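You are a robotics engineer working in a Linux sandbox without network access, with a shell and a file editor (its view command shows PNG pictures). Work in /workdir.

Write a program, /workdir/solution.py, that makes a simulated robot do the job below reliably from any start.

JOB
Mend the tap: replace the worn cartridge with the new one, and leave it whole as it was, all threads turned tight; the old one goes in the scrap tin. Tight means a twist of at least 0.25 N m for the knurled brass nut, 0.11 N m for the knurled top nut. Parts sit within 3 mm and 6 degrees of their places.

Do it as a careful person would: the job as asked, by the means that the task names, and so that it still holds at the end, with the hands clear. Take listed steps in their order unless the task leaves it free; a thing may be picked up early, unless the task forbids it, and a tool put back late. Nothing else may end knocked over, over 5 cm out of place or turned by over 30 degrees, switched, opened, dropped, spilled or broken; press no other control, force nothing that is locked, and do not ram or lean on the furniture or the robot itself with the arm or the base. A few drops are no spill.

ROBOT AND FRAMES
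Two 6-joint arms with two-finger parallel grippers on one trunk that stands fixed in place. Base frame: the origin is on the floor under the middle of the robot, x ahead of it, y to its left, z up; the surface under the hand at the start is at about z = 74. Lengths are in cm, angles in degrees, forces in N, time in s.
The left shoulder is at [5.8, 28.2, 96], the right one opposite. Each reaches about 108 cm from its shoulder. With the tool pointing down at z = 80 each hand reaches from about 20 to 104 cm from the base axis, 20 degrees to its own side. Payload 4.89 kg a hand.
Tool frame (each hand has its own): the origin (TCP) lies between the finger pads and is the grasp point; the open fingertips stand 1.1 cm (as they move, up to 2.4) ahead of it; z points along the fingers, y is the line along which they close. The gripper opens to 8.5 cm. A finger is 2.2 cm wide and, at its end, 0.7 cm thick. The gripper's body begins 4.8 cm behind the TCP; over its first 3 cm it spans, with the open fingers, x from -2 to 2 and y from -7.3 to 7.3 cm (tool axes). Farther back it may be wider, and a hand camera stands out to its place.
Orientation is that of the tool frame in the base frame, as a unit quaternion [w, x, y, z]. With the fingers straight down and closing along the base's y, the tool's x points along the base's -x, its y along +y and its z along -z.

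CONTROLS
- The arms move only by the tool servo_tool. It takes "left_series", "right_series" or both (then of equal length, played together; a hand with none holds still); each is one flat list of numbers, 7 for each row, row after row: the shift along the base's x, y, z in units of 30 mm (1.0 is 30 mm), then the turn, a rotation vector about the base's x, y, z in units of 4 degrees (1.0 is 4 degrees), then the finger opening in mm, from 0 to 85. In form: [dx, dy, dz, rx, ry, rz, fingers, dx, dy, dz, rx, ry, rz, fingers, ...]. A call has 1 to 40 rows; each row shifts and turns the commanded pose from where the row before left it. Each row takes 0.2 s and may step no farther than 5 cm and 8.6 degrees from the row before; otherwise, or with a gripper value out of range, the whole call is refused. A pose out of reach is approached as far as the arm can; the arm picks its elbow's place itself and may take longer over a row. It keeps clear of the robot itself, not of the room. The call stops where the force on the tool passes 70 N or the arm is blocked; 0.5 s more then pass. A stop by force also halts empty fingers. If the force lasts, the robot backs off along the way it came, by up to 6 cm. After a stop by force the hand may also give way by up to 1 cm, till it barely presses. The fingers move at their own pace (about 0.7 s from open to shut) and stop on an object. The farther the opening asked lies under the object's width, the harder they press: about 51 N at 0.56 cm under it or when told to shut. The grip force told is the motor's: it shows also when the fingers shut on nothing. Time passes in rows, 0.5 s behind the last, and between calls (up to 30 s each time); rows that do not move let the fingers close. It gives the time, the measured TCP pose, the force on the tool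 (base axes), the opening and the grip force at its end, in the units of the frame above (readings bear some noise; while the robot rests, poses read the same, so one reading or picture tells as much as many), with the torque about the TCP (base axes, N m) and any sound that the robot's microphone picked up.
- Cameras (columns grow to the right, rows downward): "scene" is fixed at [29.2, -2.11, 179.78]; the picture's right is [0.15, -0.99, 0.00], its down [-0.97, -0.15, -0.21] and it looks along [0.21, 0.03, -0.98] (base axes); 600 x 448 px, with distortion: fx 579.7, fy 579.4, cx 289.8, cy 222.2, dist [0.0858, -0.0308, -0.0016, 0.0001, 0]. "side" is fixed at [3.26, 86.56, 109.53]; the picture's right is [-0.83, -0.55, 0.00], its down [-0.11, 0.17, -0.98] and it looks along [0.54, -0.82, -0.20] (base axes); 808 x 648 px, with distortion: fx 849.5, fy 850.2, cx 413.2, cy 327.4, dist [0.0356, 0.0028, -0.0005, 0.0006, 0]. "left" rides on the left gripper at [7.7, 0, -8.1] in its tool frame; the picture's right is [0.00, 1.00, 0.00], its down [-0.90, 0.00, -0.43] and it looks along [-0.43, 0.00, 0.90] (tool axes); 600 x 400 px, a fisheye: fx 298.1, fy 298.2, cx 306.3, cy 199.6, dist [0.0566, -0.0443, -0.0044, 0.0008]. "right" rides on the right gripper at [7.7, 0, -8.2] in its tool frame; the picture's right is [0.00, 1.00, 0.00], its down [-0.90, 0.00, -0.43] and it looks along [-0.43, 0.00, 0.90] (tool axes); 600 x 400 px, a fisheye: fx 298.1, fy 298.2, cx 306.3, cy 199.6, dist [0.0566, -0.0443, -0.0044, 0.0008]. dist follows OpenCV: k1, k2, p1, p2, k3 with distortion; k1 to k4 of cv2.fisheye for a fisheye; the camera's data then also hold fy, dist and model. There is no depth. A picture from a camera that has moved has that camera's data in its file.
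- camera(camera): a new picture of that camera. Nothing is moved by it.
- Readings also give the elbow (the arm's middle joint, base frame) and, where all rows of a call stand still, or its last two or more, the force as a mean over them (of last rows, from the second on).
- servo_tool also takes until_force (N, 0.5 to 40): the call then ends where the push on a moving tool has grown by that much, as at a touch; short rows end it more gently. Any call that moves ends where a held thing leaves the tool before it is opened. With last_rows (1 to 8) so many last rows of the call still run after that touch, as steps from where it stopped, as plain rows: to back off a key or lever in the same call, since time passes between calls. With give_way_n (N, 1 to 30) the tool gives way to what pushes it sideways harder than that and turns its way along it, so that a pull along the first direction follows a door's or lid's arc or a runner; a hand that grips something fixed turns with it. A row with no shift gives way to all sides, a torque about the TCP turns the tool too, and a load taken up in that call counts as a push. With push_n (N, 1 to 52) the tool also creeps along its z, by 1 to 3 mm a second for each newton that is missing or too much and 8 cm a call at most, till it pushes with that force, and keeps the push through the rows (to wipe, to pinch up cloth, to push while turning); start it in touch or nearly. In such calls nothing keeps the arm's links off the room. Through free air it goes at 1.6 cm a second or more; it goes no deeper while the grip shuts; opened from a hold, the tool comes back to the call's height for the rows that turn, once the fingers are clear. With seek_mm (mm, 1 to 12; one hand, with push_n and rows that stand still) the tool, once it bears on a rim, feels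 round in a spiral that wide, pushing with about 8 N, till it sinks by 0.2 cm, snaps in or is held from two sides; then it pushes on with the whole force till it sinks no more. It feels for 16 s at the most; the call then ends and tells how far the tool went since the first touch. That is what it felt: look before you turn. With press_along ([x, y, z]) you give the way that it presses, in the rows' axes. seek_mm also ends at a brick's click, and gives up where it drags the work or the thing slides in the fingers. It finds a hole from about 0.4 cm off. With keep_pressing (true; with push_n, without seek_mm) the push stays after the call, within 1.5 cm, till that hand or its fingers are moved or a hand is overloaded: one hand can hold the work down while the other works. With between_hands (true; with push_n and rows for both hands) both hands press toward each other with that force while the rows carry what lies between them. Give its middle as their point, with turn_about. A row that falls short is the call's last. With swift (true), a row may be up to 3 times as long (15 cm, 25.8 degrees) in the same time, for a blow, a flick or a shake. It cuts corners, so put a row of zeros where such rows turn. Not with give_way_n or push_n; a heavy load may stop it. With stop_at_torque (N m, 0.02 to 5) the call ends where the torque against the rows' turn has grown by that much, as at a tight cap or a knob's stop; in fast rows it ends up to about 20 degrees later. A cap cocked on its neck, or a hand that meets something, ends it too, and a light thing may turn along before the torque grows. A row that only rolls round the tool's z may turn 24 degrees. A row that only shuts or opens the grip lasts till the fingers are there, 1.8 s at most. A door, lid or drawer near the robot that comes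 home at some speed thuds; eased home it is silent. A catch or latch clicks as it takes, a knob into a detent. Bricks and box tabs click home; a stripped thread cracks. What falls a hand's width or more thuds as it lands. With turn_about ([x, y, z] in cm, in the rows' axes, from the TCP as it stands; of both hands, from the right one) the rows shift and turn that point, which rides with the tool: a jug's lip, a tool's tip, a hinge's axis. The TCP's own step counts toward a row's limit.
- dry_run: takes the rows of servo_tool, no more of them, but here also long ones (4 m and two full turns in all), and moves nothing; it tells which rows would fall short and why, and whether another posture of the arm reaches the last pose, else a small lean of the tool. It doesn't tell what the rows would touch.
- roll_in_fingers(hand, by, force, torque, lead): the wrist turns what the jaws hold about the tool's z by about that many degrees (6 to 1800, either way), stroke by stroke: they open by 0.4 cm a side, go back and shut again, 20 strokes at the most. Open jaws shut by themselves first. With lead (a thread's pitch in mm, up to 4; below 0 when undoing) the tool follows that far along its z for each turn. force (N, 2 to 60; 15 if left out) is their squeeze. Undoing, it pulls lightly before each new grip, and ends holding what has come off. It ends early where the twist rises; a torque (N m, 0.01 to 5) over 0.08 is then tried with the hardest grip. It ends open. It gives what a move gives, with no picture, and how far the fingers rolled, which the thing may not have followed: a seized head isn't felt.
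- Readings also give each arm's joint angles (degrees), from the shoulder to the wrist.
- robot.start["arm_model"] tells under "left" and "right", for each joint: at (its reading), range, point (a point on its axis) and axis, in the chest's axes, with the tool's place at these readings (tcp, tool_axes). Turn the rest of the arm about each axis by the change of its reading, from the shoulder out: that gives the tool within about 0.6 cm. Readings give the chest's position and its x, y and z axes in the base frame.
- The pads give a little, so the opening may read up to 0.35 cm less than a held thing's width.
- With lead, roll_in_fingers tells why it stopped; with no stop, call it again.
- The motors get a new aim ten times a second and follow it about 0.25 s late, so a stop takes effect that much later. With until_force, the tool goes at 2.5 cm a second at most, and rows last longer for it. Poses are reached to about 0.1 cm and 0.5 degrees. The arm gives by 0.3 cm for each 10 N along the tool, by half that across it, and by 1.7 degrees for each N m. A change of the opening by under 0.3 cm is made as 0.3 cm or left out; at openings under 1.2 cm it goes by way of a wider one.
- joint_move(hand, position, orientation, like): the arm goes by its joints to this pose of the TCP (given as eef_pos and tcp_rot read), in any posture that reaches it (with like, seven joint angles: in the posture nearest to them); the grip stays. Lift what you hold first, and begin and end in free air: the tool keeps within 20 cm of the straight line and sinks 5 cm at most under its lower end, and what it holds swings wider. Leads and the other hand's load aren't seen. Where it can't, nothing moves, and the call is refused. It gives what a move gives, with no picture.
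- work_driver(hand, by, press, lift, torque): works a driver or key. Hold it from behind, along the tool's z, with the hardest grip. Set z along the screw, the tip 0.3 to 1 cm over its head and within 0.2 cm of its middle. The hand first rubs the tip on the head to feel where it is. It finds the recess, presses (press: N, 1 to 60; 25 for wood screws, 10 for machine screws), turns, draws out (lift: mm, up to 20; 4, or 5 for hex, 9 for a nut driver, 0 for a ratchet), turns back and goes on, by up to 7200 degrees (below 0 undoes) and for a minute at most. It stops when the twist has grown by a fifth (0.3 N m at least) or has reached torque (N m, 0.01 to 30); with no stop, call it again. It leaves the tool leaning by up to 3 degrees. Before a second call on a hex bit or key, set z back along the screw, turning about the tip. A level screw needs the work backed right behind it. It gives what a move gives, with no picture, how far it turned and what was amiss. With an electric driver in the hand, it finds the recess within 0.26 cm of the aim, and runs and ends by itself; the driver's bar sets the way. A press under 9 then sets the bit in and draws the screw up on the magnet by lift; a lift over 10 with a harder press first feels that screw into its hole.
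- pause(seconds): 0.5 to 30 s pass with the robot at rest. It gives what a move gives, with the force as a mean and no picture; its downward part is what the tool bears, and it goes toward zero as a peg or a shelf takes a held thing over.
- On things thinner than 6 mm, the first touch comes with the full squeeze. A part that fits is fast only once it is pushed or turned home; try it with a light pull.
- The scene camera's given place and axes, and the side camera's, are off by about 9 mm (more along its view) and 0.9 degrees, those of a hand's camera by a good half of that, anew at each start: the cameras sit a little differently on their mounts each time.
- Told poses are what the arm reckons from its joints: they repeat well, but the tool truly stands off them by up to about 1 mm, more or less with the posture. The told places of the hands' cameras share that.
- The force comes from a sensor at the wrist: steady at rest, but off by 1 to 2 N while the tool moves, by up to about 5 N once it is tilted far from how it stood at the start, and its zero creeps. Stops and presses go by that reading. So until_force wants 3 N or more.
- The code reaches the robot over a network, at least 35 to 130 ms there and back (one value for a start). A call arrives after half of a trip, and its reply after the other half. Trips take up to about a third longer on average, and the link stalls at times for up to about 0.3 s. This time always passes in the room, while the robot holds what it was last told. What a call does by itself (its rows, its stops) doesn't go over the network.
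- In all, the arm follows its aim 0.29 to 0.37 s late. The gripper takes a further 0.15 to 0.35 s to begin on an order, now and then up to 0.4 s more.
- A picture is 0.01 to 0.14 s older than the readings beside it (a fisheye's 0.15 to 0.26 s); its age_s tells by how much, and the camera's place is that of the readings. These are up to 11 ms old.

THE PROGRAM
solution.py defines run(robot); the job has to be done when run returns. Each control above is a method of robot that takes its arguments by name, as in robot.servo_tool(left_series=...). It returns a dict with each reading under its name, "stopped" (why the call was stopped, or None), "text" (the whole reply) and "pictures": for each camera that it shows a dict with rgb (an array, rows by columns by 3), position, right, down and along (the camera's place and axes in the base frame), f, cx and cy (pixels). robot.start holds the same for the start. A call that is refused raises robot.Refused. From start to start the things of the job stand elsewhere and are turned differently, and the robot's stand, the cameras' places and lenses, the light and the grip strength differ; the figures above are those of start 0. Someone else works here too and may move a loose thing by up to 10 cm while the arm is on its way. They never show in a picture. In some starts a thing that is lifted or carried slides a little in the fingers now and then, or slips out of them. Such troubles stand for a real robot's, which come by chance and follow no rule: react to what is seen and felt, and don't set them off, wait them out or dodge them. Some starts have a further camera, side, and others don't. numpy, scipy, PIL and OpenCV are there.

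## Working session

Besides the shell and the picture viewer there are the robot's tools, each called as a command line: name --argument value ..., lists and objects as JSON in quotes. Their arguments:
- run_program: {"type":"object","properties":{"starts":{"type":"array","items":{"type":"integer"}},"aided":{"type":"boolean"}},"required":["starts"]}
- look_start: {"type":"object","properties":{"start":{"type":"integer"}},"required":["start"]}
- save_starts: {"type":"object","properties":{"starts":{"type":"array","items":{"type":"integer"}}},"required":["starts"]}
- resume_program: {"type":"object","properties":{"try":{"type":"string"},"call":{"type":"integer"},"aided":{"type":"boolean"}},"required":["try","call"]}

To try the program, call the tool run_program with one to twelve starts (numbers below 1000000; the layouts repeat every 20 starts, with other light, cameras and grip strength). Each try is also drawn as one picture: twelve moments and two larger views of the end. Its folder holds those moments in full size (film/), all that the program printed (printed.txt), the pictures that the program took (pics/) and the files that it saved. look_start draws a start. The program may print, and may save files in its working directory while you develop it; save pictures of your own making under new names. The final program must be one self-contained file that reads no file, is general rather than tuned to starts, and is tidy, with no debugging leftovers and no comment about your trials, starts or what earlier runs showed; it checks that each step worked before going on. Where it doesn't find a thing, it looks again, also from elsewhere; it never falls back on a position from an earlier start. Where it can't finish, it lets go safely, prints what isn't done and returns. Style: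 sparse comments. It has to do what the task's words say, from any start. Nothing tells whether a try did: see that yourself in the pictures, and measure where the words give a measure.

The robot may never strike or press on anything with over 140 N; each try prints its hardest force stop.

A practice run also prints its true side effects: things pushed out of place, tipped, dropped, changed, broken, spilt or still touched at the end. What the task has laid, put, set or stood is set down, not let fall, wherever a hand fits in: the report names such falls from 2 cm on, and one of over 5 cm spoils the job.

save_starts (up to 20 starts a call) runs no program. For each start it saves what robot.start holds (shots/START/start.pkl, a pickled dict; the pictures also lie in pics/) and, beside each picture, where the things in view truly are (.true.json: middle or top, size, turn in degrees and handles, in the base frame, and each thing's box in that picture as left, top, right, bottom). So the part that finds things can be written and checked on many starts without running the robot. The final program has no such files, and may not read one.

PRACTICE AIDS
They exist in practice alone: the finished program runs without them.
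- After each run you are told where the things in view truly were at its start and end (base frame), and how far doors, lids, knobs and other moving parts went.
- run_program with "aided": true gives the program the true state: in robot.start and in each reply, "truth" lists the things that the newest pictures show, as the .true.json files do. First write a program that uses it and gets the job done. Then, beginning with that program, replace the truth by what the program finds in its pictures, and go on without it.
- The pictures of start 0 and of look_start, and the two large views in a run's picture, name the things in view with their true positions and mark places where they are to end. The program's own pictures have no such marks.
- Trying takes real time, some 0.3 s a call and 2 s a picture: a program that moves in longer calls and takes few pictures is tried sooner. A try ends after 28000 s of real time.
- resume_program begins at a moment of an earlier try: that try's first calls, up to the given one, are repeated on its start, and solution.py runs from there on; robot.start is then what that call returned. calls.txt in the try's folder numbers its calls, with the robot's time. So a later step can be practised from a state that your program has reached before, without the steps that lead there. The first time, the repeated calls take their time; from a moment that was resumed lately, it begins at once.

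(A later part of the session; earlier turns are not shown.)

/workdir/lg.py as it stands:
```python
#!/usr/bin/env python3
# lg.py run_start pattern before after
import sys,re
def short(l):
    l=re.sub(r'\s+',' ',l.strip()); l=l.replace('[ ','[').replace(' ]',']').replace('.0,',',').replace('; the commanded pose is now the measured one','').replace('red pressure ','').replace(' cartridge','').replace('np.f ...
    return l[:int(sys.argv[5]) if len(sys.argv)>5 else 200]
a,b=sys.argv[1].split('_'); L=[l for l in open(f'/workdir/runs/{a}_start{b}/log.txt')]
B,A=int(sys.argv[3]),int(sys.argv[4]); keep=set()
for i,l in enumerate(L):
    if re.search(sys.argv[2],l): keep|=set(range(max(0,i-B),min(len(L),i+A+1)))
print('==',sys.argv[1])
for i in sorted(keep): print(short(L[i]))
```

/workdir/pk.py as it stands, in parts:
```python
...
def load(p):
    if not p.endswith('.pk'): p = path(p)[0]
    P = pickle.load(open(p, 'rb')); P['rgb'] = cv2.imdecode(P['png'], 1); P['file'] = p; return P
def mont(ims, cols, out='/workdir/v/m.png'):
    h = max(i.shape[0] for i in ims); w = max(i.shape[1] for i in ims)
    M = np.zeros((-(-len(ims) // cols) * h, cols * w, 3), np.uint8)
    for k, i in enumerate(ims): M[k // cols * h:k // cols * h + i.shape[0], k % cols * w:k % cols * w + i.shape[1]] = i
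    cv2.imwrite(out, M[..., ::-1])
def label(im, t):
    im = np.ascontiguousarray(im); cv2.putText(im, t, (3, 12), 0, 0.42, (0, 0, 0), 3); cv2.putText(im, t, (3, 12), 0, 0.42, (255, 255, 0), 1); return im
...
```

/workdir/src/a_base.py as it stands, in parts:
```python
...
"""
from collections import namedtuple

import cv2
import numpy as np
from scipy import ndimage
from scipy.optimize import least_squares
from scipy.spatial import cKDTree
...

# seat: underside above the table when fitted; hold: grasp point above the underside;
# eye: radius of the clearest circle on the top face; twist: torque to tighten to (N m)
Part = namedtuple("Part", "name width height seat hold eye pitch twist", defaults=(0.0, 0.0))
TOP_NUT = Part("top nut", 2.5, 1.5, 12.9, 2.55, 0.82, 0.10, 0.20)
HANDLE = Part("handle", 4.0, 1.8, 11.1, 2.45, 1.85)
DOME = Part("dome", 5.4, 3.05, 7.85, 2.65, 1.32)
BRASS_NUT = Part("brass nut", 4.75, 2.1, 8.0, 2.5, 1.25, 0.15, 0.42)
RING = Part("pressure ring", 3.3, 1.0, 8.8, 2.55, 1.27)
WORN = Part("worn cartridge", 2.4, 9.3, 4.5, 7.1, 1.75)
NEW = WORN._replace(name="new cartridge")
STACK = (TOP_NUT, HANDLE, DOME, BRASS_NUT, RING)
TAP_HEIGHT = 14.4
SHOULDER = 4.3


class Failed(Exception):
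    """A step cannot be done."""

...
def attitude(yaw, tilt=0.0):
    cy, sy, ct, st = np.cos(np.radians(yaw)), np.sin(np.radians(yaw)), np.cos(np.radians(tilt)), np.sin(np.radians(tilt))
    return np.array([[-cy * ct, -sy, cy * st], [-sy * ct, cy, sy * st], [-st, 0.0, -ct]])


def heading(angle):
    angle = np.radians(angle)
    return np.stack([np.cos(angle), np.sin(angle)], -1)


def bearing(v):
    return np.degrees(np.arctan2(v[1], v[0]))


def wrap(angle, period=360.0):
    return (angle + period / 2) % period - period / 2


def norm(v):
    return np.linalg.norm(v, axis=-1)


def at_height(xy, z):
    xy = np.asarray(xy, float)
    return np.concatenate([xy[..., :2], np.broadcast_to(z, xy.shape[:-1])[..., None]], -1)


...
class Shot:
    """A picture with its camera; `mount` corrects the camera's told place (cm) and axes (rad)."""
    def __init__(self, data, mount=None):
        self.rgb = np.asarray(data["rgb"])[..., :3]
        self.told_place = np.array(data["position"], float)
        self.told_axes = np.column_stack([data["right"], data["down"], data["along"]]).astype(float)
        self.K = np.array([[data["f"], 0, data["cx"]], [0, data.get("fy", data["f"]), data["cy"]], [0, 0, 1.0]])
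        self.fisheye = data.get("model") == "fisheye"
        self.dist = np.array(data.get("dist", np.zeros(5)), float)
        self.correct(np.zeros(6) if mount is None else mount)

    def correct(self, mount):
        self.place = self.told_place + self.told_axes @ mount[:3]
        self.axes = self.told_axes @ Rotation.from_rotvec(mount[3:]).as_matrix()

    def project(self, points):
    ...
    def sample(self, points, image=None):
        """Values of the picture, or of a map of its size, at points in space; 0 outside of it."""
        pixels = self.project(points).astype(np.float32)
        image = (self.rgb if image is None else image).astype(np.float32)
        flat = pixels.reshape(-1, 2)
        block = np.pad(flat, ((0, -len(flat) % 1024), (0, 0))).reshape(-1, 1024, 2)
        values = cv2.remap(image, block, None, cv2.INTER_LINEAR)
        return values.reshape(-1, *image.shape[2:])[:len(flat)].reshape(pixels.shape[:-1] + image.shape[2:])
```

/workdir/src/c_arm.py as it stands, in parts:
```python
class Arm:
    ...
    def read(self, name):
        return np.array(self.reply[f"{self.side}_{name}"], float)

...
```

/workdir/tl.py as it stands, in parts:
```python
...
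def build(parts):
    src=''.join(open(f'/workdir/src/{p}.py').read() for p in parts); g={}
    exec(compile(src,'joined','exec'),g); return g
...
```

```bash
cd /workdir; cat > slides.py <<'E'
import pk, tl, sys, glob, pickle, numpy as np
G = tl.build(['a_base']); globals().update(G); np.set_printoptions(precision=2, suppress=True)
N = dict(top='knurled top nut', handle='chrome handle', dome='chrome dome', brass='knurled brass nut', pressure='red pressure ring', worn='worn cartridge', new='new cartridge')
n = 0
for run in sorted(sum((glob.glob(f'runs/{r}_start*') for r in sys.argv[1:]), [])):
    ref = None
    for f in sorted(glob.glob(run + '/*.pk')):
        w = f.split('/')[-1][:-3].split('_')
        if w[1] not in ('gripped', 'lifted', 'carried', 'over'): continue
        P = pickle.load(open(f, 'rb')); t = [t for t in P['truth'] or [] if t['name'] == N[w[2]]]
        if not t: continue
        t = t[0]; p = P['pose']; v = (np.array(t['centre']) - p[:3]) @ attitude(*p[3:])
        if w[1] == 'gripped': ref = v, t['tilt']; n += 1; continue
        if ref is not None and (np.abs(v - ref[0]).max() > 0.2 or t['tilt'] > ref[1] + 2): print(f[5:], ref[0], '->', v, 'tilt', ref[1], t['tilt'], 'gap', P['gap'])
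print(n, 'carries')
E
python3 slides.py 013 014; for s in 0 2 3 4 5 6 7 8 9 10 12 13; do echo -n "$s: "; grep -h "pulled" runs/014_start$s/log.txt | awk '{printf "%s ", $0}' | sed 's/\[ *[0-9.]*\] pulled//g' | tr -s ' ' | cut -c1-220; echo; done | grep -v '^$' | head -0; grep -h "twist\|final\|tight" runs/014_start8/log.txt | tr -s ' ' | cut -c1-130 | sed 's/\[[0-9 .-]*\] \[/[/' | tail -62
```

```text
014_start2/031_carried_brass.pk [-0.05 -0.13  1.44] -> [-0.09 -0.08  1.72] tilt 0 0 gap 4.74
014_start4/049_carried_worn.pk [0.06 0.02 2.55] -> [0.12 0.07 2.52] tilt 0 5 gap 2.41
140 carries
[ 412.0] twist brass nut 120.00 0.03 [-0.1 -0.6 2.2] 42.70 0.01
[ 421.2] twist brass nut 240.00 0.04 [-2.6 -1.7 0.1] 21.30 0.01
[ 431.1] twist brass nut 360.00 0.05 [ 4.1 -0.3 0.6] 20.80 0.00
[ 442.0] twist brass nut 480.00 0.05 [ 1.5 -2.8 0.2] 17.40 0.02
[ 451.6] twist brass nut 600.00 -0.01 [ 0. -0.8 0. ] 19.80 0.01
[ 461.3] twist brass nut 720.00 -0.03 [-0.8 -0.5 0.3] 16.70 0.01
[ 471.4] twist brass nut 840.00 0.01 [ 1.3 1.5 -0.3] 17.40 0.02
[ 481.2] twist brass nut 960.00 -0.01 [-0.7 2.8 0.2] 21.00 0.01
[ 489.2] twist brass nut 990.00 0.02 [-0.7 -0.1 1.1] 21.00 0.01
[ 490.9] twist brass nut 1020.00 0.04 [-0.4 1.2 1. ] 20.80 0.01
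[ 492.5] twist brass nut 1050.00 -0.02 [ 1.3 -0.2 0.5] 21.10 0.01
[ 494.1] twist brass nut 1080.00 0.35 [-1.5 2.6 0.3] 19.40 0.01
[ 504.8] final 0.43 117.58 43.00
[ 504.8] tight after 1080.00
[ 584.5] twist top nut 120.00 0.01 [-0.1 -0.4 2.8] 35.00 0.04
[ 593.4] twist top nut 240.00 -0.02 [ 0.3 0.1 -0.4] 38.00 0.03
[ 603.4] twist top nut 360.00 -0.01 [ 0.4 -0.3 -2.1] 42.80 0.02
[ 613.9] twist top nut 480.00 -0.03 [ 1.2 0.7 -2.3] 38.20 0.03
[ 624.6] twist top nut 600.00 -0.00 [ 1.2 0.3 -2.6] 38.00 0.01
[ 636.1] twist top nut 720.00 -0.03 [ 0.6 0. -0.6] 42.80 0.02
[ 647.8] twist top nut 840.00 -0.02 [ 0.5 0.5 -0.2] 38.50 0.03
[ 658.8] twist top nut 960.00 0.01 [-2.9 -2.7 0. ] 38.00 0.02
[ 668.5] twist top nut 990.00 -0.02 [ 0.2 0.1 -0.1] 41.60 0.02
[ 670.1] twist top nut 1020.00 -0.01 [ 0.2 -0.1 0. ] 42.70 0.02
[ 671.8] twist top nut 1050.00 -0.02 [-0.5 0.5 -0.2] 43.00 0.02
[ 673.4] twist top nut 1080.00 0.09 [0.9 0. 0.2] 42.50 0.02
[ 683.9] twist top nut 1110.00 0.14 [-1.4 -0.8 -0.1] 40.00 0.03
[ 687.2] twist top nut 1140.00 0.37 [-0.6 0.1 -0.7] 38.90 0.03
[ 697.8] final 0.16 117.23 41.80
[ 699.7] final 0.06 114.34 41.60
[ 701.5] final 0.05 111.19 40.00
[ 701.5] pic 076_final_top [ 68.04 8.04 89.39 111.19 0.03] handle(64.8, 8.0, 86.0, -90.0, 0) top nut(68.0, 8.0, 87.7, -108.0, 0)
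[ 703.5] final 0.26 108.39 40.10
[ 703.5] tight after 1140.00
```

```bash
cd /workdir; sed -n 80,92p runs/014_start0/calls.txt; python3 - <<'E'
import pickle
P=pickle.load(open('/workdir/runs/014_start0/015_lifted_top.pk','rb')); print(P['truth'][0].keys()); print([t for t in P['truth'] if 'top nut' in t['name']])
E
python3 lg.py 014_0 bench 0 0 400; python3 pk.py 3 0.8 014_0/015 014_0/016 014_0/017 013_11/015 013_11/016 013_11/017
```

```text
80 122.7 s servo_tool
81 124.6 s servo_tool
82 126.5 s servo_tool
83 127.6 s servo_tool
84 127.8 s camera
85 129.7 s servo_tool
86 131.0 s servo_tool
87 131.1 s camera
88 132.6 s servo_tool
89 132.7 s camera
90 134.2 s servo_tool
91 135.7 s servo_tool
92 135.8 s camera
dict_keys(['name', 'centre', 'size', 'yaw', 'tilt', 'foot_top_z'])
[{'name': 'knurled top nut', 'centre': [58.0, 3.0, 90.5], 'size': [2.5, 2.5, 1.5], 'yaw': -87.0, 'tilt': 0, 'foot_top_z': [89.7, 91.2]}]
== 014_0
[45.4] bench right {'tap': ([58.01, 2.91, 0.]), 'handle': ([58.01, 2.91, 180.]), 'leaflet': ([64.01, 31.16, -9.5]), 'wall': ([87.51, 16.41, 0.]), 'tin': ([52.01, -14.59, 0.]), 'new': ([46.27, 0.31, 0.])} [58.01 2.91 73.96]
```

View /workdir/v/m.png

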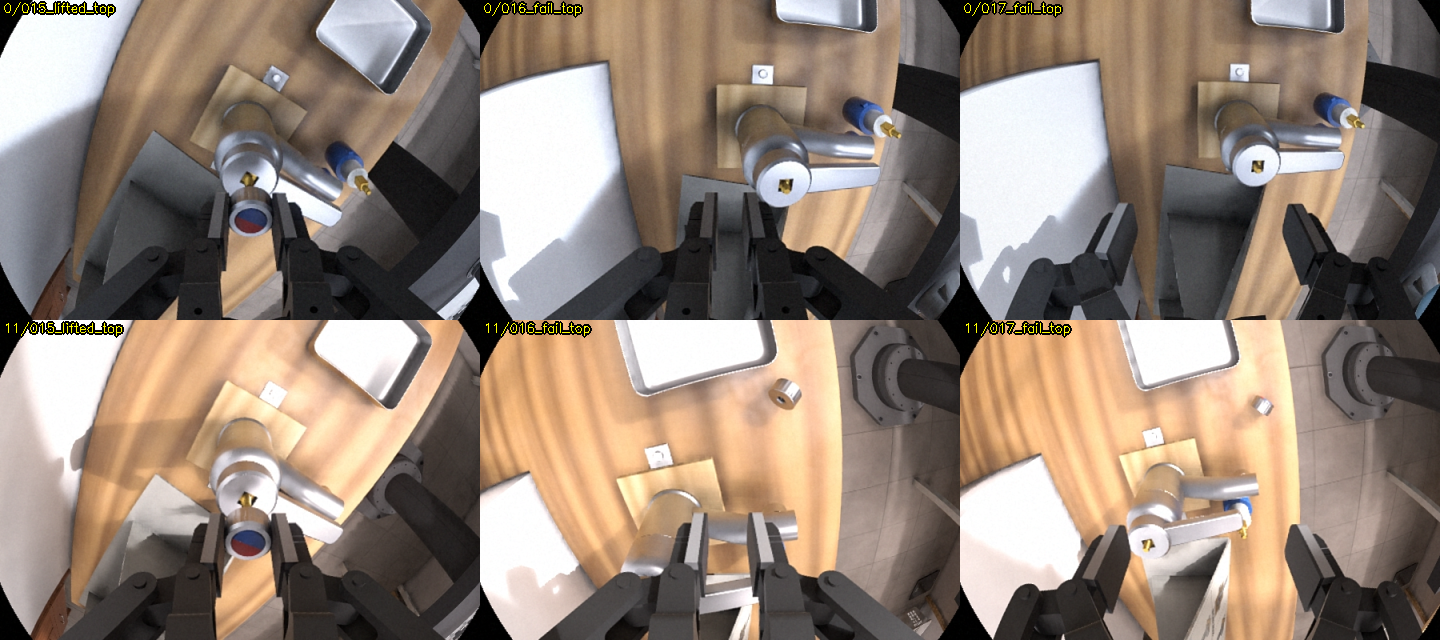

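```bash
cd /workdir; cat > solution.py <<'E'
import numpy as np
def run(robot):
    def show(tag, r):
        t = [t for t in robot.camera(camera='right')['truth'] if 'top nut' in t['name']]
        print(tag, r['clock'], r['right_eef_pos'], r['right_finger_gap'], r['right_grip_force'], (r['stopped'] or '')[:50], t and (t[0]['centre'], t[0]['yaw'], t[0]['tilt']))
        return r['stopped']
    print([k for k in robot.start])
    r = robot.servo_tool(right_series=[0, 0, 0, 0, 0, 0, 18] * 3); print(r['text'][:900])
    show('still', r)
    for i in range(6):
        if show('slow', robot.servo_tool(right_series=[0.3 / 3, 0, 0, 0, 0, -2.5 / 4, 18] * 5)): break
E
```

```text
(no output)
```

resume_program --try "014_start0" --call 87 --aided true

```text
start 0: the program ran to its end; ended at 134 s after 4 calls; force stops 0; side effects: none; picture: runs/015_start0/film.png
truly, at the start (base frame, cm): new cartridge middle [46.3, 0.2, 78.6], turned 37.0 degrees; chrome handle middle [54.8, 3.0, 86.0], turned -90.0 degrees; chrome dome middle [58.0, 3.0, 83.3], turned -90.0 degrees; knurled top nut middle [58.0, 3.0, 87.7], turned -90.0 degrees; scrap tin top [52.0, -14.5, 74.4], turned -90.0 degrees; wall lamp plug middle [74.8, 36.2, 112.2], turned -90.0 degrees; leaflet middle [63.9, 31.2, 88.3], turned -100.0 degrees; wall lamp cord middle [74.5, 29.5, 134.3]; teal mailer left inner wall middle [55.6, -28.2, 74.1], turned to 0.0 degrees (shut 90.0, open 0.0); teal mailer left wall top middle [55.6, -31.4, 74.1], turned to 0.0 degrees (shut 90.0, open 0.0); teal mailer left outer wall middle [55.6, -34.7, 74.1], turned to -0.0 degrees (shut 90.0, open 0.0); teal mailer left front ear middle [47.1, -35.5, 74.1], turned to -0.0 degrees (shut 90.0,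 open 0.0); scrap tin middle [52.0, -14.5, 75.4], turned -90.0 degrees; teal mailer left back ear middle [64.1, -35.5, 74.1], turned to 0.0 degrees (shut 90.0, open 0.0); teal mailer middle [55.6, -47.0, 74.1], turned -90.0 degrees; teal mailer front wall middle [47.0, -47.0, 74.1], turned to 0.0 degrees (shut 90.0, open 0.0)
truly, at the end (base frame, cm): new cartridge middle [46.3, 0.2, 78.6], turned 37.0 degrees; chrome handle middle [54.7, 3.0, 85.9], turned -90.0 degrees; chrome dome middle [58.0, 3.0, 83.3], turned -90.0 degrees; knurled top nut middle [59.6, 2.8, 87.8], turned -97.0 degrees; worn cartridge middle [57.9, 3.0, 83.1], turned -90.0 degrees; scrap tin top [52.0, -14.5, 74.4], turned -90.0 degrees; scrap tin middle [52.0, -14.5, 75.4], turned -90.0 degrees; leaflet middle [63.9, 31.2, 88.3], turned -100.0 degrees; teal mailer left inner wall middle [55.6, -28.2, 74.1], turned to 0.0 degrees (shut 90.0, open 0.0); teal mailer left wall top middle [55.6, -31.4, 74.1], turned to 0.0 degrees (shut 90.0, open 0.0); wall lamp plug middle [74.8, 36.2, 112.2], turned -90.0 degrees; teal mailer left outer wall middle [55.6, -34.7, 74.1], turned to -0.0 degrees (shut 90.0, open 0.0); teal mailer left back ear middle [64.1, -35.5, 74.1], turned to 0.0 degrees (shut 90.0, open 0.0); teal mailer left front ear middle [47.1, -35.5, 74.1], turned to -0.0 degrees (shut 90.0, open 0.0)
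truly, parts that move: teal mailer left inner wall turns from 90 (shut) to 0 (open) degrees: 0 at the start, 0 to 0 on the way, 0 at the end; teal mailer left wall top turns from 90 (shut) to 0 (open) degrees: 0 at the start, 0 to 0 on the way, 0 at the end; teal mailer left outer wall turns from 90 (shut) to 0 (open) degrees: -0 at the start, -0 to -0 on the way, -0 at the end; teal mailer left front ear turns from 90 (shut) to 0 (open) degrees: -0 at the start, -0 to -0 on the way, -0 at the end; teal mailer left back ear turns from 90 (shut) to 0 (open) degrees: 0 at the start, 0 to 0 on the way, 0 at the end; teal mailer front wall turns from 90 (shut) to 0 (open) degrees: 0 at the start, 0 to 0 on the way, 0 at the end; teal mailer left lid wing turns from 90 (shut) to 0 (open) degrees: 0 at the start, 0 to 0 on the way, 0 at the end
['stopped', 'text', 'clock', 'left_eef_pos', 'left_tcp_rot', 'left_ft_force', 'left_wrist_torque', 'left_finger_gap', 'left_grip_force', 'left_joint angles', 'left_elbow', 'right_eef_pos', 'right_tcp_rot', 'right_ft_force', 'right_wrist_torque', 'right_finger_gap', 'right_grip_force', 'right_joint angles', 'right_elbow', 'chest position', 'chest axes', 'taken', 'truth', 'pictures', 'arm_model']
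clock: 132.5
left_eef_pos: [31.93, 48.03, 115.99]
left_tcp_rot: [-0.001, 0.0, 1.0, 0.001]
left_ft_force: [-0.2, 0.7, -0.4]
left_mean force: [-0.1, 0.38, -0.47]
left_wrist_torque: [-0.07, -0.04, 0.0]
left_finger_gap: 8.52
left_grip_force: 0.1
left_joint angles: [-43.3, -36.0, 0.0, 111.5, 75.6, 90.1, -43.3]
left_elbow: [-11.67, 24.41, 130.4]
right_eef_pos: [57.98, 2.95, 92.18]
right_tcp_rot: [0.0, 0.867, -0.498, -0.001]
right_ft_force: [-0.1, 0.3, -0.7]
right_mean force: [-0.12, 0.08, -0.75]
right_wrist_torque: [-0.03, -0.02, 0.0]
right_finger_gap: 2.44
right_grip_force: 49.2
right_joint angles: [29.6, 30.7, 0.0, 83.6, 114.2, 89.9, -90.6]
right_elbow: [24.51, -30.71, 132.5]
right joints allow a turn about the tool's z of: [260.0, -80.0]
chest position: [0.01, -0.01, 96.02]
chest axes: [[1.0, 0.0, 0.0], [0.0, 1.0, 0.0], [0.0, 0.0, 1.0]]
still 132.5 [57.98, 2.95, 92.18] 2.44 49.2  ([58.0, 3.0, 90.5], -87.0, 0)
slow 134.0 [59.43, 2.96, 92.15] 1.44 0.1 stopped in row 5 (right hand): the held thing left ([59.6, 2.8, 87.8], -97.0, 3)
```

```bash
cd /workdir; cat > moved.py <<'E'
import sys, glob, pickle, numpy as np
N = dict(top='knurled top nut', handle='chrome handle', dome='chrome dome', brass='knurled brass nut', pressure='red pressure ring', worn='worn cartridge', new='new cartridge')
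for run in sorted(sum((glob.glob(f'runs/{r}_start*') for r in sys.argv[1:]), [])):
    last = {}; handled = set()
    for f in sorted(glob.glob(run + '/*.pk')):
        w = f.split('/')[-1][:-3].split('_'); P = pickle.load(open(f, 'rb'))
        if w[1] in ('gripped', 'lifted', 'carried', 'over', 'fail'): handled.add(N.get(w[-1]))
        for t in P['truth'] or []:
            if 'centre' not in t or 'yaw' not in t or 'mailer ' in t['name'] or 'lamp' in t['name']: continue
            v = np.array([*t['centre'], t['yaw']]); n = t['name']
            if n in last and n not in handled and np.abs(v - last[n][0])[:2].max() > 0.45: print(f[5:], n, last[n][0], '@', last[n][1], '->', v, t.get('tilt'))
            last[n] = v, w[0]
            if w[1] not in ('gripped', 'lifted', 'carried', 'over', 'fail', 'locate'): handled.discard(n)
E
python3 moved.py 013 014; ls runs/014_start9/film | head -20; python3 pk.py 2 1 014_9/079 014_9/080
```

```text
013_start0/047_overview.pk new cartridge [ 43.7  18.9 109.8 -30. ] @ 046 -> [ 43.8   0.9 109.8 -30. ] 1
013_start0/048_overview.pk new cartridge [ 43.8   0.9 109.8 -30. ] @ 047 -> [ 49.8 -13.1 107.8 -30. ] 1
013_start4/038_overview.pk worn cartridge [  44.     9.   109.5 -105. ] @ 037 -> [  44.    -9.   109.6 -105. ] 5
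013_start4/039_overview.pk worn cartridge [  44.    -9.   109.6 -105. ] @ 038 -> [  50.   -23.   107.5 -105. ] 5
013_start4/040_locate_tin.pk worn cartridge [  50.   -23.   107.5 -105. ] @ 039 -> [ 45.3 -10.4  85.6 135. ] 5
013_start4/041_overview.pk worn cartridge [ 45.3 -10.4  85.6 135. ] @ 040 -> [  43.9    9.   109.7 -105. ] 5
013_start4/042_overview.pk worn cartridge [  43.9    9.   109.7 -105. ] @ 041 -> [  43.9   -9.1  109.7 -105. ] 5
013_start4/043_overview.pk worn cartridge [  43.9   -9.1  109.7 -105. ] @ 042 -> [  49.9  -23.1  107.7 -105. ] 5
013_start4/044_binned_worn.pk worn cartridge [  49.9  -23.1  107.7 -105. ] @ 043 -> [ 45.  -11.1  79.  135. ] 0
013_start4/058_overview.pk red pressure ring [ 44.2   9.  109.8 -46. ] @ 057 -> [ 44.2  -9.  109.8 -46. ] 5
013_start4/059_overview.pk red pressure ring [ 44.2  -9.  109.8 -46. ] @ 058 -> [ 50.2 -23.  107.8 -46. ] 5
014_start10/066_overview.pk knurled brass nut [ 56.8  25.6 110.6   0. ] @ 065 -> [ 59.1  10.9 110.6   0. ] 5
014_start10/067_overview.pk knurled brass nut [ 59.1  10.9 110.6   0. ] @ 066 -> [ 65.1  -3.  108.6   0. ] 5
014_start12/045_overview.pk worn cartridge [  69.    19.   109.5 -105. ] @ 044 -> [  69.1    1.   109.5 -105. ] 5
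014_start12/046_overview.pk worn cartridge [  69.1    1.   109.5 -105. ] @ 045 -> [  73.1  -11.2  107.5 -104. ] 11
014_start13/052_see_pressure.pk new cartridge [ 78.   13.   88.6 -90. ] @ 051 -> [-19.5  86.    1.7 -99. ] 90
014_start13/053_gripped_pressure.pk new cartridge [-19.5  86.    1.7 -99. ] @ 052 -> [-19.2  88.1   1.9  81. ] 90
014_start2/067_gripped_new.pk knurled brass nut [70. 12. 75.  0.] @ 066 -> [74.   7.2 75.   2. ] 0
014_start4/043_overview.pk worn cartridge [  44.     9.   109.5 -105. ] @ 042 -> [  44.    -9.   109.5 -105. ] 4
014_start4/044_overview.pk worn cartridge [  44.    -9.   109.5 -105. ] @ 043 -> [  50.   -23.   107.6 -105. ] 4
014_start4/045_locate_tin.pk worn cartridge [  50.   -23.   107.6 -105. ] @ 044 -> [ 47.2 -11.3  85.6 135. ] 5
014_start4/046_overview.pk worn cartridge [ 47.2 -11.3  85.6 135. ] @ 045 -> [  44.     9.   109.6 -105. ] 5
014_start4/047_overview.pk worn cartridge [  44.     9.   109.6 -105. ] @ 046 -> [  44.    -9.   109.6 -105. ] 5
014_start4/048_overview.pk worn cartridge [  44.    -9.   109.6 -105. ] @ 047 -> [  50.   -23.   107.5 -105. ] 5
014_start4/058_see_pressure.pk new cartridge [ 57.9  -7.   88.8 -89. ] @ 057 -> [  55.6  -14.2   75.6 -169. ] 90
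014_start4/078_after_handle.pk worn cartridge [ 46.5 -11.8  79.  137. ] @ 077 -> [  43.8  -12.3   79.  -179. ] 0
014_start7/056_gripped_new.pk knurled brass nut [ 78.  18.  75. 151.] @ 055 -> [ 69.3  22.8  75.  148. ] 0
00_0s.png
01_21s.png
02_56s.png
03_79s.png
04_115s.png
05_144s.png
06_201s.png
07_252s.png
08_350s.png
09_437s.png
10_571s.png
11_627s.png
```

View /workdir/runs/014_start9/film.png

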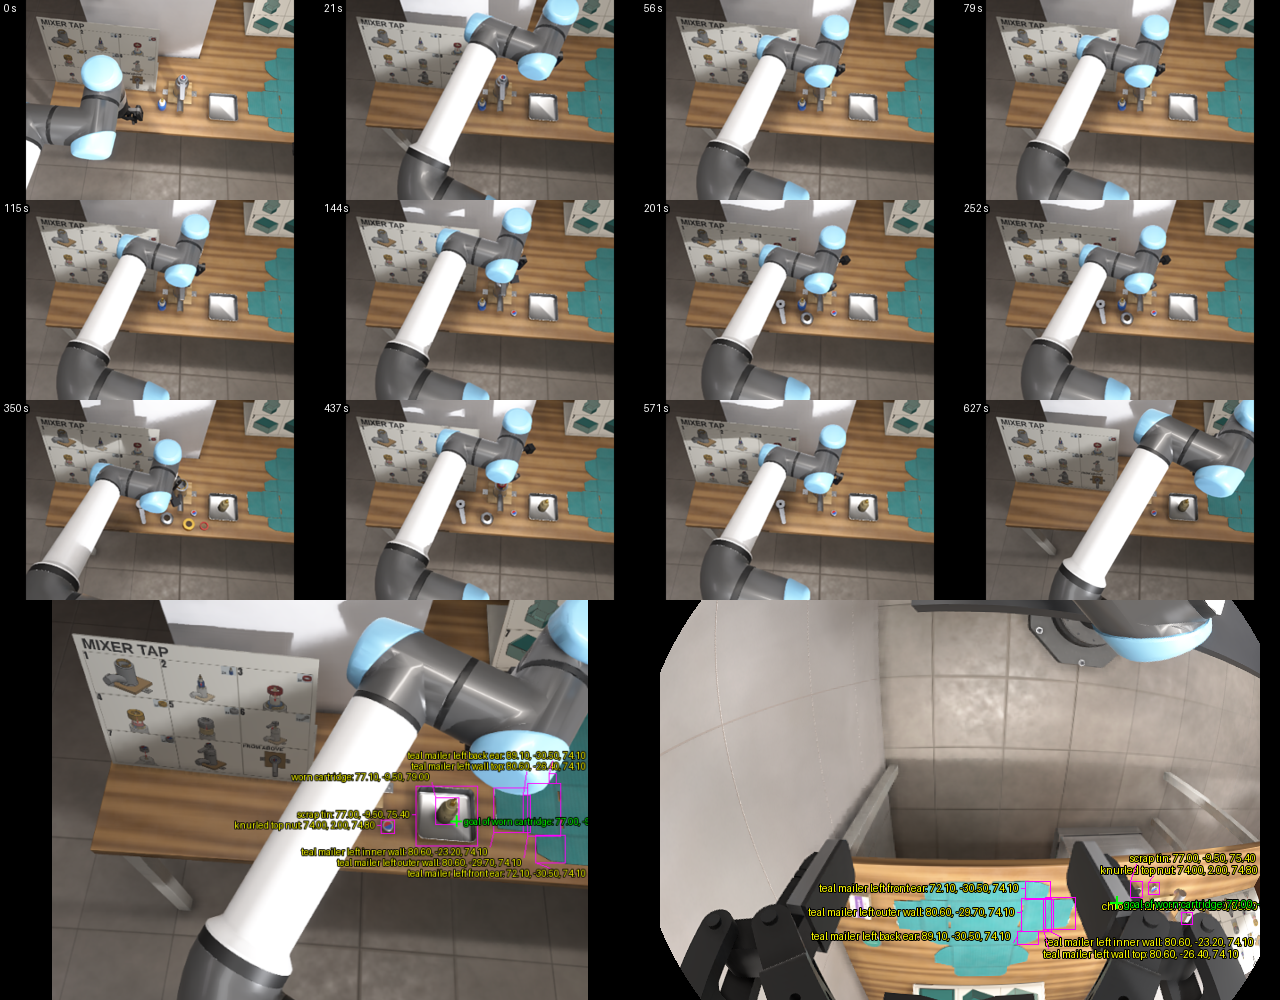

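View /workdir/v/m.png

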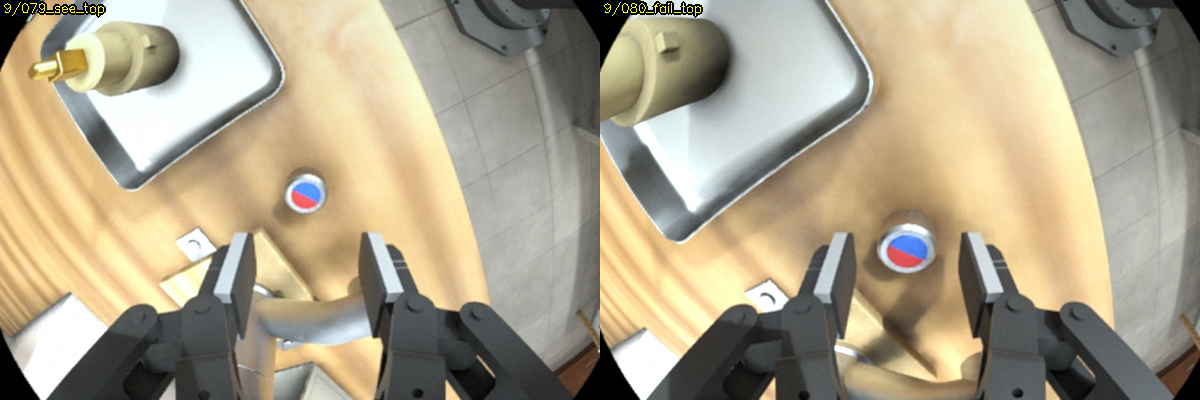

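```bash
cd /workdir; for s in 3 4 6 9; do grep -h "twist .* 1[0-9][0-9][0-9]\.\|final [-0-9]\|over_brass\|after_brass\|over_top\|after_top" runs/014_start$s/log.txt | tr -s ' ' | sed -E 's/^\[ *[0-9.]+\] //; s/ \[[^]]*\]//g; s/twist [a-z]+ nut //; s/pic [0-9]+_//; s/(new cartridge|handle|worn cartridge|red pressure ring)\([^)]*\)//g' | tr '\n' ';' | cut -c1-520; echo; done; python3 pk.py 4 1.8 crop=205,150,405,345 014_8/gripped_top 014_8/gripped_handle 014_8/gripped_dome 014_8/gripped_brass 014_8/gripped_pressure 014_8/gripped_worn 014_8/gripped_new
```

```text
over_brass brass nut(83.0, 7.9, 90.8, -89.0, 0);1020.00 0.06 18.40 0.04;1050.00 0.06 18.00 0.04;1080.00 0.10 18.40 0.04;1110.00 -0.00 18.00 0.05;1140.00 0.33 19.20 0.05;final 0.19 117.23 36.00;final 0.53 114.91 35.10;after_brass  brass nut(83.0, 8.0, 83.0, -133.0, 0);

over_brass brass nut(57.9, -7.1, 90.8, -87.0, 0);1020.00 0.04 17.80 -0.01;1050.00 0.01 17.50 -0.01;1080.00 0.24 17.90 -0.01;final 0.33 117.33 43.70;final 0.33 114.40 44.50;final 0.60 112.02 43.20;after_brass;over_top top nut(58.0, -7.0, 90.4, -86.0, 0);1020.00 0.00 38.90 -0.01;1050.00 -0.01 38.40 -0.01;1080.00 0.14 39.10 -0.01;final 0.19 117.48 34.80;final 0.28 114.65 35.30;after_top top nut(58.0, -7.0, 87.7, -87.0, 0);

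over_brass brass nut(83.0, -2.0, 90.7, -119.0, 1);1020.00 0.06 19.70 0.01;1050.00 0.04 19.80 0.01;1080.00 0.13 19.10 0.01;1110.00 0.27 19.30 0.01;final 0.46 117.74 31.80;after_brass  brass nut(83.0, -2.0, 83.0, -125.0, 0);

over_brass brass nut(82.9, 8.0, 90.7, -102.0, 1);1020.00 0.04 25.10 0.01;1050.00 0.03 24.80 0.01;1080.00 0.47 23.00 0.01;final 0.26 117.33 42.60;final 0.44 114.91 41.90;after_brass  brass nut(83.0, 8.0, 83.0, -89.0, 0);
```

View /workdir/v/m.png

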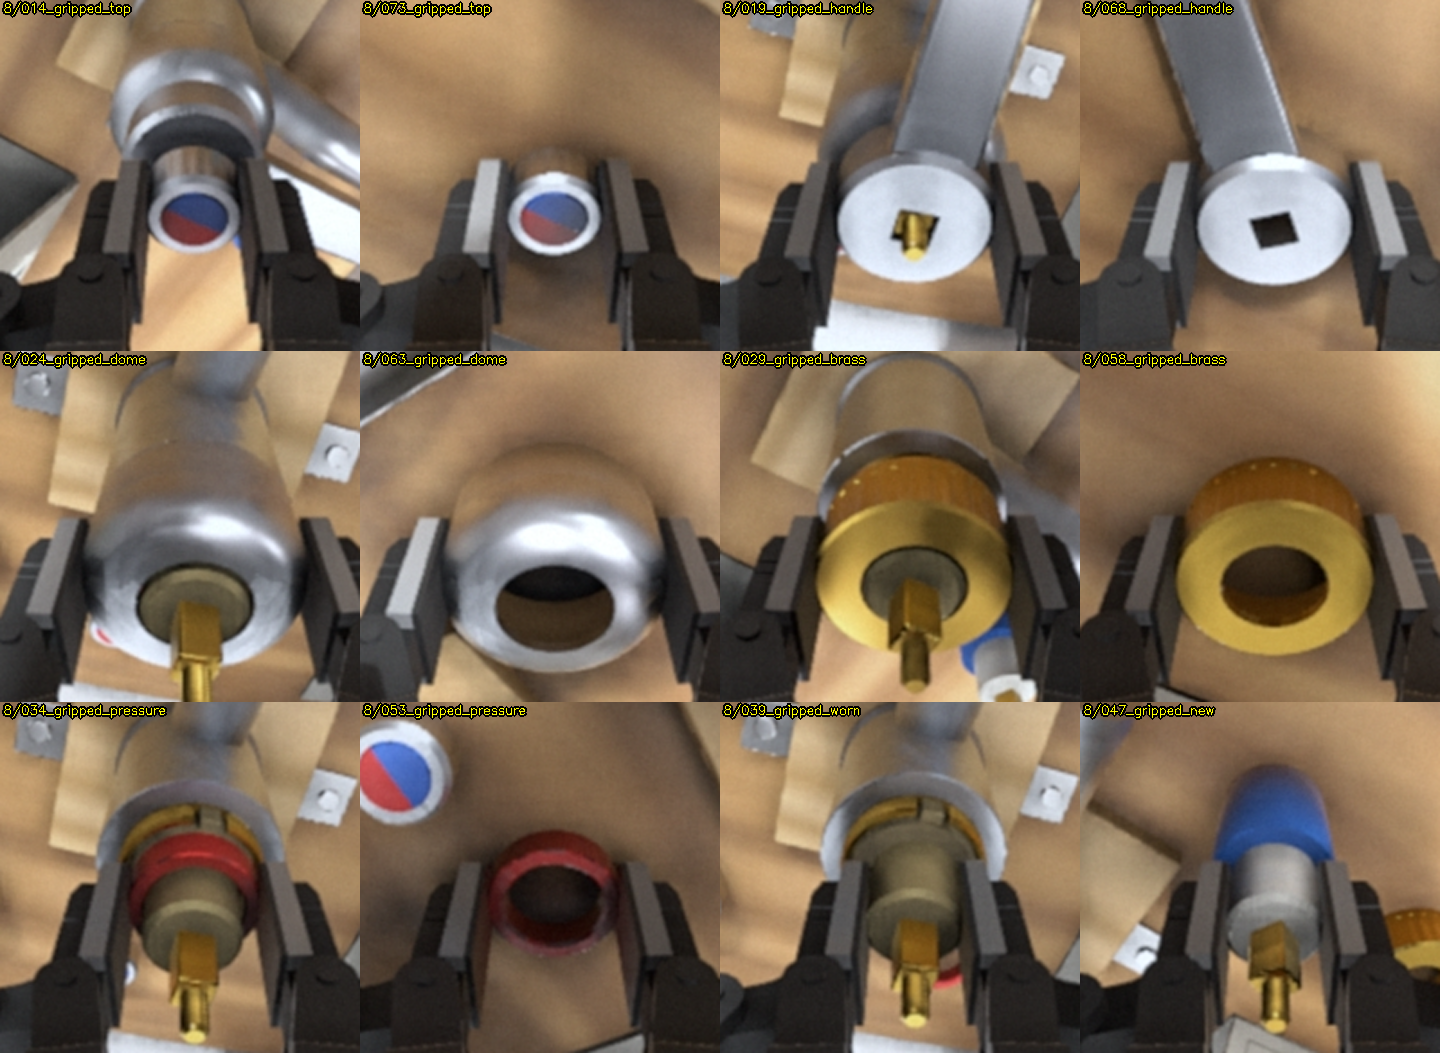

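```bash
cd /workdir; cp -r src src_v1; cat > src/b2_fit.py <<'E'


class Place(namedtuple("Place", "at axes")):
    """Where a thing is: the middle of its underside, and its axes (lever, side, top) as columns."""

    def apply(self, points):
        return self.at + np.asarray(points) @ self.axes.T

    def carry(self, inner):
        return Place(self.apply(inner.at), self.axes @ inner.axes)

    def inverse(self):
        return Place(-self.at @ self.axes, self.axes.T)

    def nudged(self, shift, turn=(0, 0, 0), about=(0, 0, 0)):
        """Shifted, and turned by a rotation vector about one of its own points."""
        axes = Rotation.from_rotvec(np.radians(turn)).as_matrix() @ self.axes
        return Place(self.apply(about) + shift - axes @ about, axes)

    @property
    def turn(self):
        return bearing(self.axes[:, 0])

    @property
    def lean(self):
        return np.degrees(np.arccos(np.clip(self.axes[2, 2], -1, 1)))


def standing(xy, z, turn=0.0, lean=0.0):
    return Place(at_height(xy, z), attitude(turn, lean) * [-1, 1, -1])


def hand_frame(pose):
    return Place(pose[:3], attitude(*pose[3:]))


@cache
def edges(part):
    """Pieces of edge: middle, run, the normals of the two faces that meet there, and whether it shows as a line."""
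    profile = np.array(part.profile, float)
    slopes = np.diff(profile, axis=0)
    normals = slopes[:, ::-1] * [1, -1] / norm(slopes)[:, None]
    pieces = []

    def round_about(section, angles):
        return at_height(section[0] * heading(angles), section[1])

    for corner, before, after in zip(profile[1:-1], normals, normals[1:]):
        count = int(corner[0] * 14) + 4
        angles = np.arange(count) * 360 / count
        line = not 0.8 < before @ after < 0.999
        pieces.append([round_about(corner, angles), round_about((corner[0] * 2 * np.pi / count, 0), angles + 90),
                       round_about(before, angles), round_about(after, angles), np.full(count, line)])
    angles = np.arange(0, 360, 10.0)
    for start, slope, normal in zip(profile, slopes, normals):
        count = int(np.ceil(norm(slope) / 0.45)) * (normal[0] > 0.1)
        for share in (np.arange(count) + 0.5) / max(count, 1):
            pieces.append([round_about(start + share * slope, angles), round_about(slope / count, angles),
                           round_about(normal, angles - 5), round_about(normal, angles + 5), np.zeros(36, bool)])
    if part is HANDLE:
        for z, up in zip(LEVER, (-1, 1)):
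            lines = [((x, 0.88 * s, z), (0.45, 0, 0), (0, s, 0)) for x in np.arange(2.3, 8.3, 0.45) for s in (-1, 1)]
            lines += [((8.5, y, z), (0, 0.45, 0), (1, 0, 0)) for y in (-0.45, 0, 0.45)]
            pieces.append([*np.swapaxes(lines, 0, 1), np.tile([0, 0, up], (len(lines), 1)), np.ones(len(lines), bool)])
    return [np.concatenate(column) for column in zip(*pieces)]


def edge_map(shot, blur):
    """Per pixel: the direction of the edge there (as a doubled angle), of length near 1 on its crest."""
    image = np.log(shot.rgb.astype(np.float32) + 25)
    gx, gy = (ndimage.gaussian_filter(image, (blur, blur, 0), order) for order in ((0, 1, 0), (1, 0, 0)))
    field = np.stack([(gx * gx - gy * gy).mean(-1), (2 * gx * gy).mean(-1)], -1)
    strength = np.sqrt(norm(field)) + 1e-6
    crest = ndimage.maximum_filter(strength, int(2 * blur) * 2 + 1) + 0.02 / blur
    return field / (strength * crest)[..., None]


class Outline:
    """The edges of a part that the given pictures can show while it stays near a place."""

    def __init__(self, part, place, shots, maps, hidden=None):
        middles, runs, first, second, lines = edges(part)
        self.views = []
        for shot, image in zip(shots, maps):
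            sight = place.inverse().apply(shot.place) - middles
            front = np.stack([np.sum(sight * first, 1) > 0, np.sum(sight * second, 1) > 0])
            shown = np.where(lines, front.any(0), front[0] != front[1])
            if hidden:
                shown &= ~hidden(shot, place.apply(middles))
            pixels = shot.project(place.apply(middles[shown]))
            run = shot.project(place.apply(middles[shown] + 0.01 * runs[shown])) - pixels
            across = heading(2 * bearing(run.T) + 180) * norm(run)[:, None]
            self.views.append((shot, image, middles[shown], across))
        self.length = sum(norm(view[3]).sum() for view in self.views) + 1e-9

    def score(self, place, shifts=((0, 0, 0),)):
        total = 0
        for shot, image, middles, across in self.views:
            found = shot.sample(place.apply(middles) + np.array(shifts)[:, None], image)
            total = total + np.maximum(np.sum(found * across, -1), 0).sum(-1)
        return total / self.length


def refine(part, shots, place, moves, hidden=None, blurs=(2.0, 1.0)):
    """Fit a part's edges to the pictures; each row of `moves` is a free [shift, turn]. Returns place and score."""
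    moves, about = np.array(moves, float), (0, 0, part.height / 2)
    for blur in blurs:
        outline = Outline(part, place, shots, [shot.edge_map(blur) for shot in shots], hidden)

        def moved(amounts):
            return place.nudged(*np.split(amounts @ moves, 2), about)

        simplex = np.vstack([np.zeros(len(moves)), np.eye(len(moves)) * 0.06 * blur])
        fit = minimize(lambda amounts: -outline.score(moved(amounts))[0], simplex[0], method="Nelder-Mead",
                       options=dict(initial_simplex=simplex, xatol=0.005, fatol=1e-4))
        place = moved(fit.x)
    return place, -fit.fun
E
python3 - <<'E'
s=open('/workdir/src/a_base.py').read()
a=s.index('# seat: underside'); b=s.index('STACK =')
s=s[:a]+'''# seat: underside above the table when fitted; hold: grasp point above the underside;
# profile: (radius, height) round the section, with a corner at each hole or change of colour;
# twist: torque to tighten to (N m)
Part = namedtuple("Part", "name width height seat hold eye profile pitch twist", defaults=(0.0, 0.0))
TOP_NUT = Part("top nut", 2.5, 1.5, 12.9, 2.55, 0.82,
               ((0, 0), (0.35, 0), (1.25, 0), (1.25, 1.35), (1.1, 1.5), (0.82, 1.5), (0, 1.5)), 0.10, 0.20)
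HANDLE = Part("handle", 4.0, 1.8, 11.1, 2.45, 1.85, ((0, 0), (2, 0), (2, 1.65), (1.85, 1.8), (0, 1.8)))
DOME = Part("dome", 5.4, 3.05, 7.85, 2.65, 1.32,
            ((0, 0), (2.5, 0), (2.7, 0), (2.7, 2.0), (2.6, 2.45), (2.3, 2.85), (1.8, 3.05), (1.32, 3.05), (0, 3.05)))
BRASS_NUT = Part("brass nut", 4.75, 2.1, 8.0, 2.5, 1.25,
                 ((0, 0), (2.05, 0), (2.37, 0), (2.37, 2.1), (1.25, 2.1), (0, 2.1)), 0.15, 0.42)
RING = Part("pressure ring", 3.3, 1.0, 8.8, 2.55, 1.27, ((0, 0), (1.27, 0), (1.65, 0), (1.65, 1), (1.27, 1), (0, 1)))
WORN = Part("worn cartridge", 2.4, 9.3, 4.5, 7.1, 1.75,
            ((0, 0), (1.75, 0), (1.75, 4.3), (1.2, 4.3), (1.2, 6.2), (0.52, 6.2), (0.52, 8.0), (0.3, 8.0), (0.3, 9.3), (0, 9.3)))
NEW = WORN._replace(name="new cartridge")
LEVER = (0.9, 1.6)
'''+s[b:]
s=s.replace('from collections import namedtuple\n','from collections import namedtuple\nfrom functools import cache\n').replace('import least_squares','import least_squares, minimize')
s=s.replace('''        self.correct(np.zeros(6) if mount is None else mount)
''','''        self.correct(np.zeros(6) if mount is None else mount)
        self.edge_map = cache(lambda blur: edge_map(self, blur))
''').replace("image = (self.rgb if image is None else image).astype(np.float32)","image = np.asarray(self.rgb if image is None else image, np.float32)")
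open('/workdir/src/a_base.py','w').write(s)
E
cat > ov.py <<'E'
import pk, tl, numpy as np, cv2
G = tl.build(['a_base','b_see','b2_fit']); globals().update(G)
np.set_printoptions(precision=2, suppress=True, linewidth=200)
PARTS = dict(top=TOP_NUT, handle=HANDLE, dome=DOME, brass=BRASS_NUT, pressure=RING, worn=WORN, new=NEW)
N = dict(top='knurled top nut', handle='chrome handle', dome='chrome dome', brass='knurled brass nut', pressure='red pressure ring', worn='worn cartridge', new='new cartridge')
def true_place(P, key):
    t = [t for t in P['truth'] if t['name'] == N[key]]
    if not t: return None
    t = t[0]; part = PARTS[key]; c = np.array(t['centre']); turn = t['yaw'] - 90
    off = dict(handle=3.25, worn=0.1, new=0.1).get(key, 0)
    z = c[2] - part.height / 2
    if z < 74.3: z = 74.0
    return standing(c[:2] - off * heading(turn), z, turn)
def overlay(part, place, sh, size=130, sc=3, hidden=None, text=''):
    o = Outline(part, place, [sh], [None], hidden); im = cv2.resize(sh.rgb, None, fx=sc, fy=sc, interpolation=cv2.INTER_CUBIC)
    px = sh.project(place.apply(o.views[0][2]))
    for p in px: cv2.circle(im, tuple(np.round(p * sc + (sc - 1) / 2).astype(int)), 1, (0, 255, 0), -1)
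    ok = px[:, 0] > -50; u, v = np.clip(np.round((px[ok].min(0) + px[ok].max(0)) / 2 * sc).astype(int), 0, [600 * sc, 400 * sc]) if ok.any() else (0, 0); im = np.pad(im, ((size, size), (size, size), (0, 0)))
    return pk.label(im[v:v + 2 * size, u:u + 2 * size], text)
E
cat > t_ov.py <<'E'
from ov import *
ims=[]
for s,k in [('014_8/073','top'),('014_8/068','handle'),('014_8/063','dome'),('014_8/058','brass'),('014_8/053','pressure'),('014_8/047','new'),('014_8/067','handle'),('014_8/046','new')]:
    P = pk.load(s); sh = Shot(P, P['mount']); p0 = true_place(P, k); part = PARTS[k]
    p, sc = refine(part, [sh], p0, [[1,0,0,0,0,0],[0,1,0,0,0,0]] + [[0,0,0,0,0,15]] * (part is HANDLE))
    print(s, k, p.at - p0.at, '%.1f %.2f' % (wrap(p.turn - p0.turn), sc)); ims.append(overlay(part, p, sh, 180, 2 if s=='014_8/068' else 3 if k=='handle' or k=='dome' or k=='new' else 4 if k!='brass' else 3, text=s))
pk.mont(ims, 4)
E
python3 t_ov.py
```

```text
014_8/073 top [0.05 0.03 0.  ] 0.0 0.55
014_8/068 handle [0.13 0.04 0.  ] 0.2 0.51
014_8/063 dome [0.07 0.03 0.  ] 0.0 0.50
014_8/058 brass [0.04 0.04 0.  ] 0.0 0.63
014_8/053 pressure [-0.02  0.01  0.  ] 0.0 0.51
014_8/047 new [0.05 0.08 0.  ] 0.0 0.30
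014_8/067 handle [0.09 0.02 0.  ] 0.0 0.55
014_8/046 new [0.06 0.08 0.  ] 0.0 0.41
```

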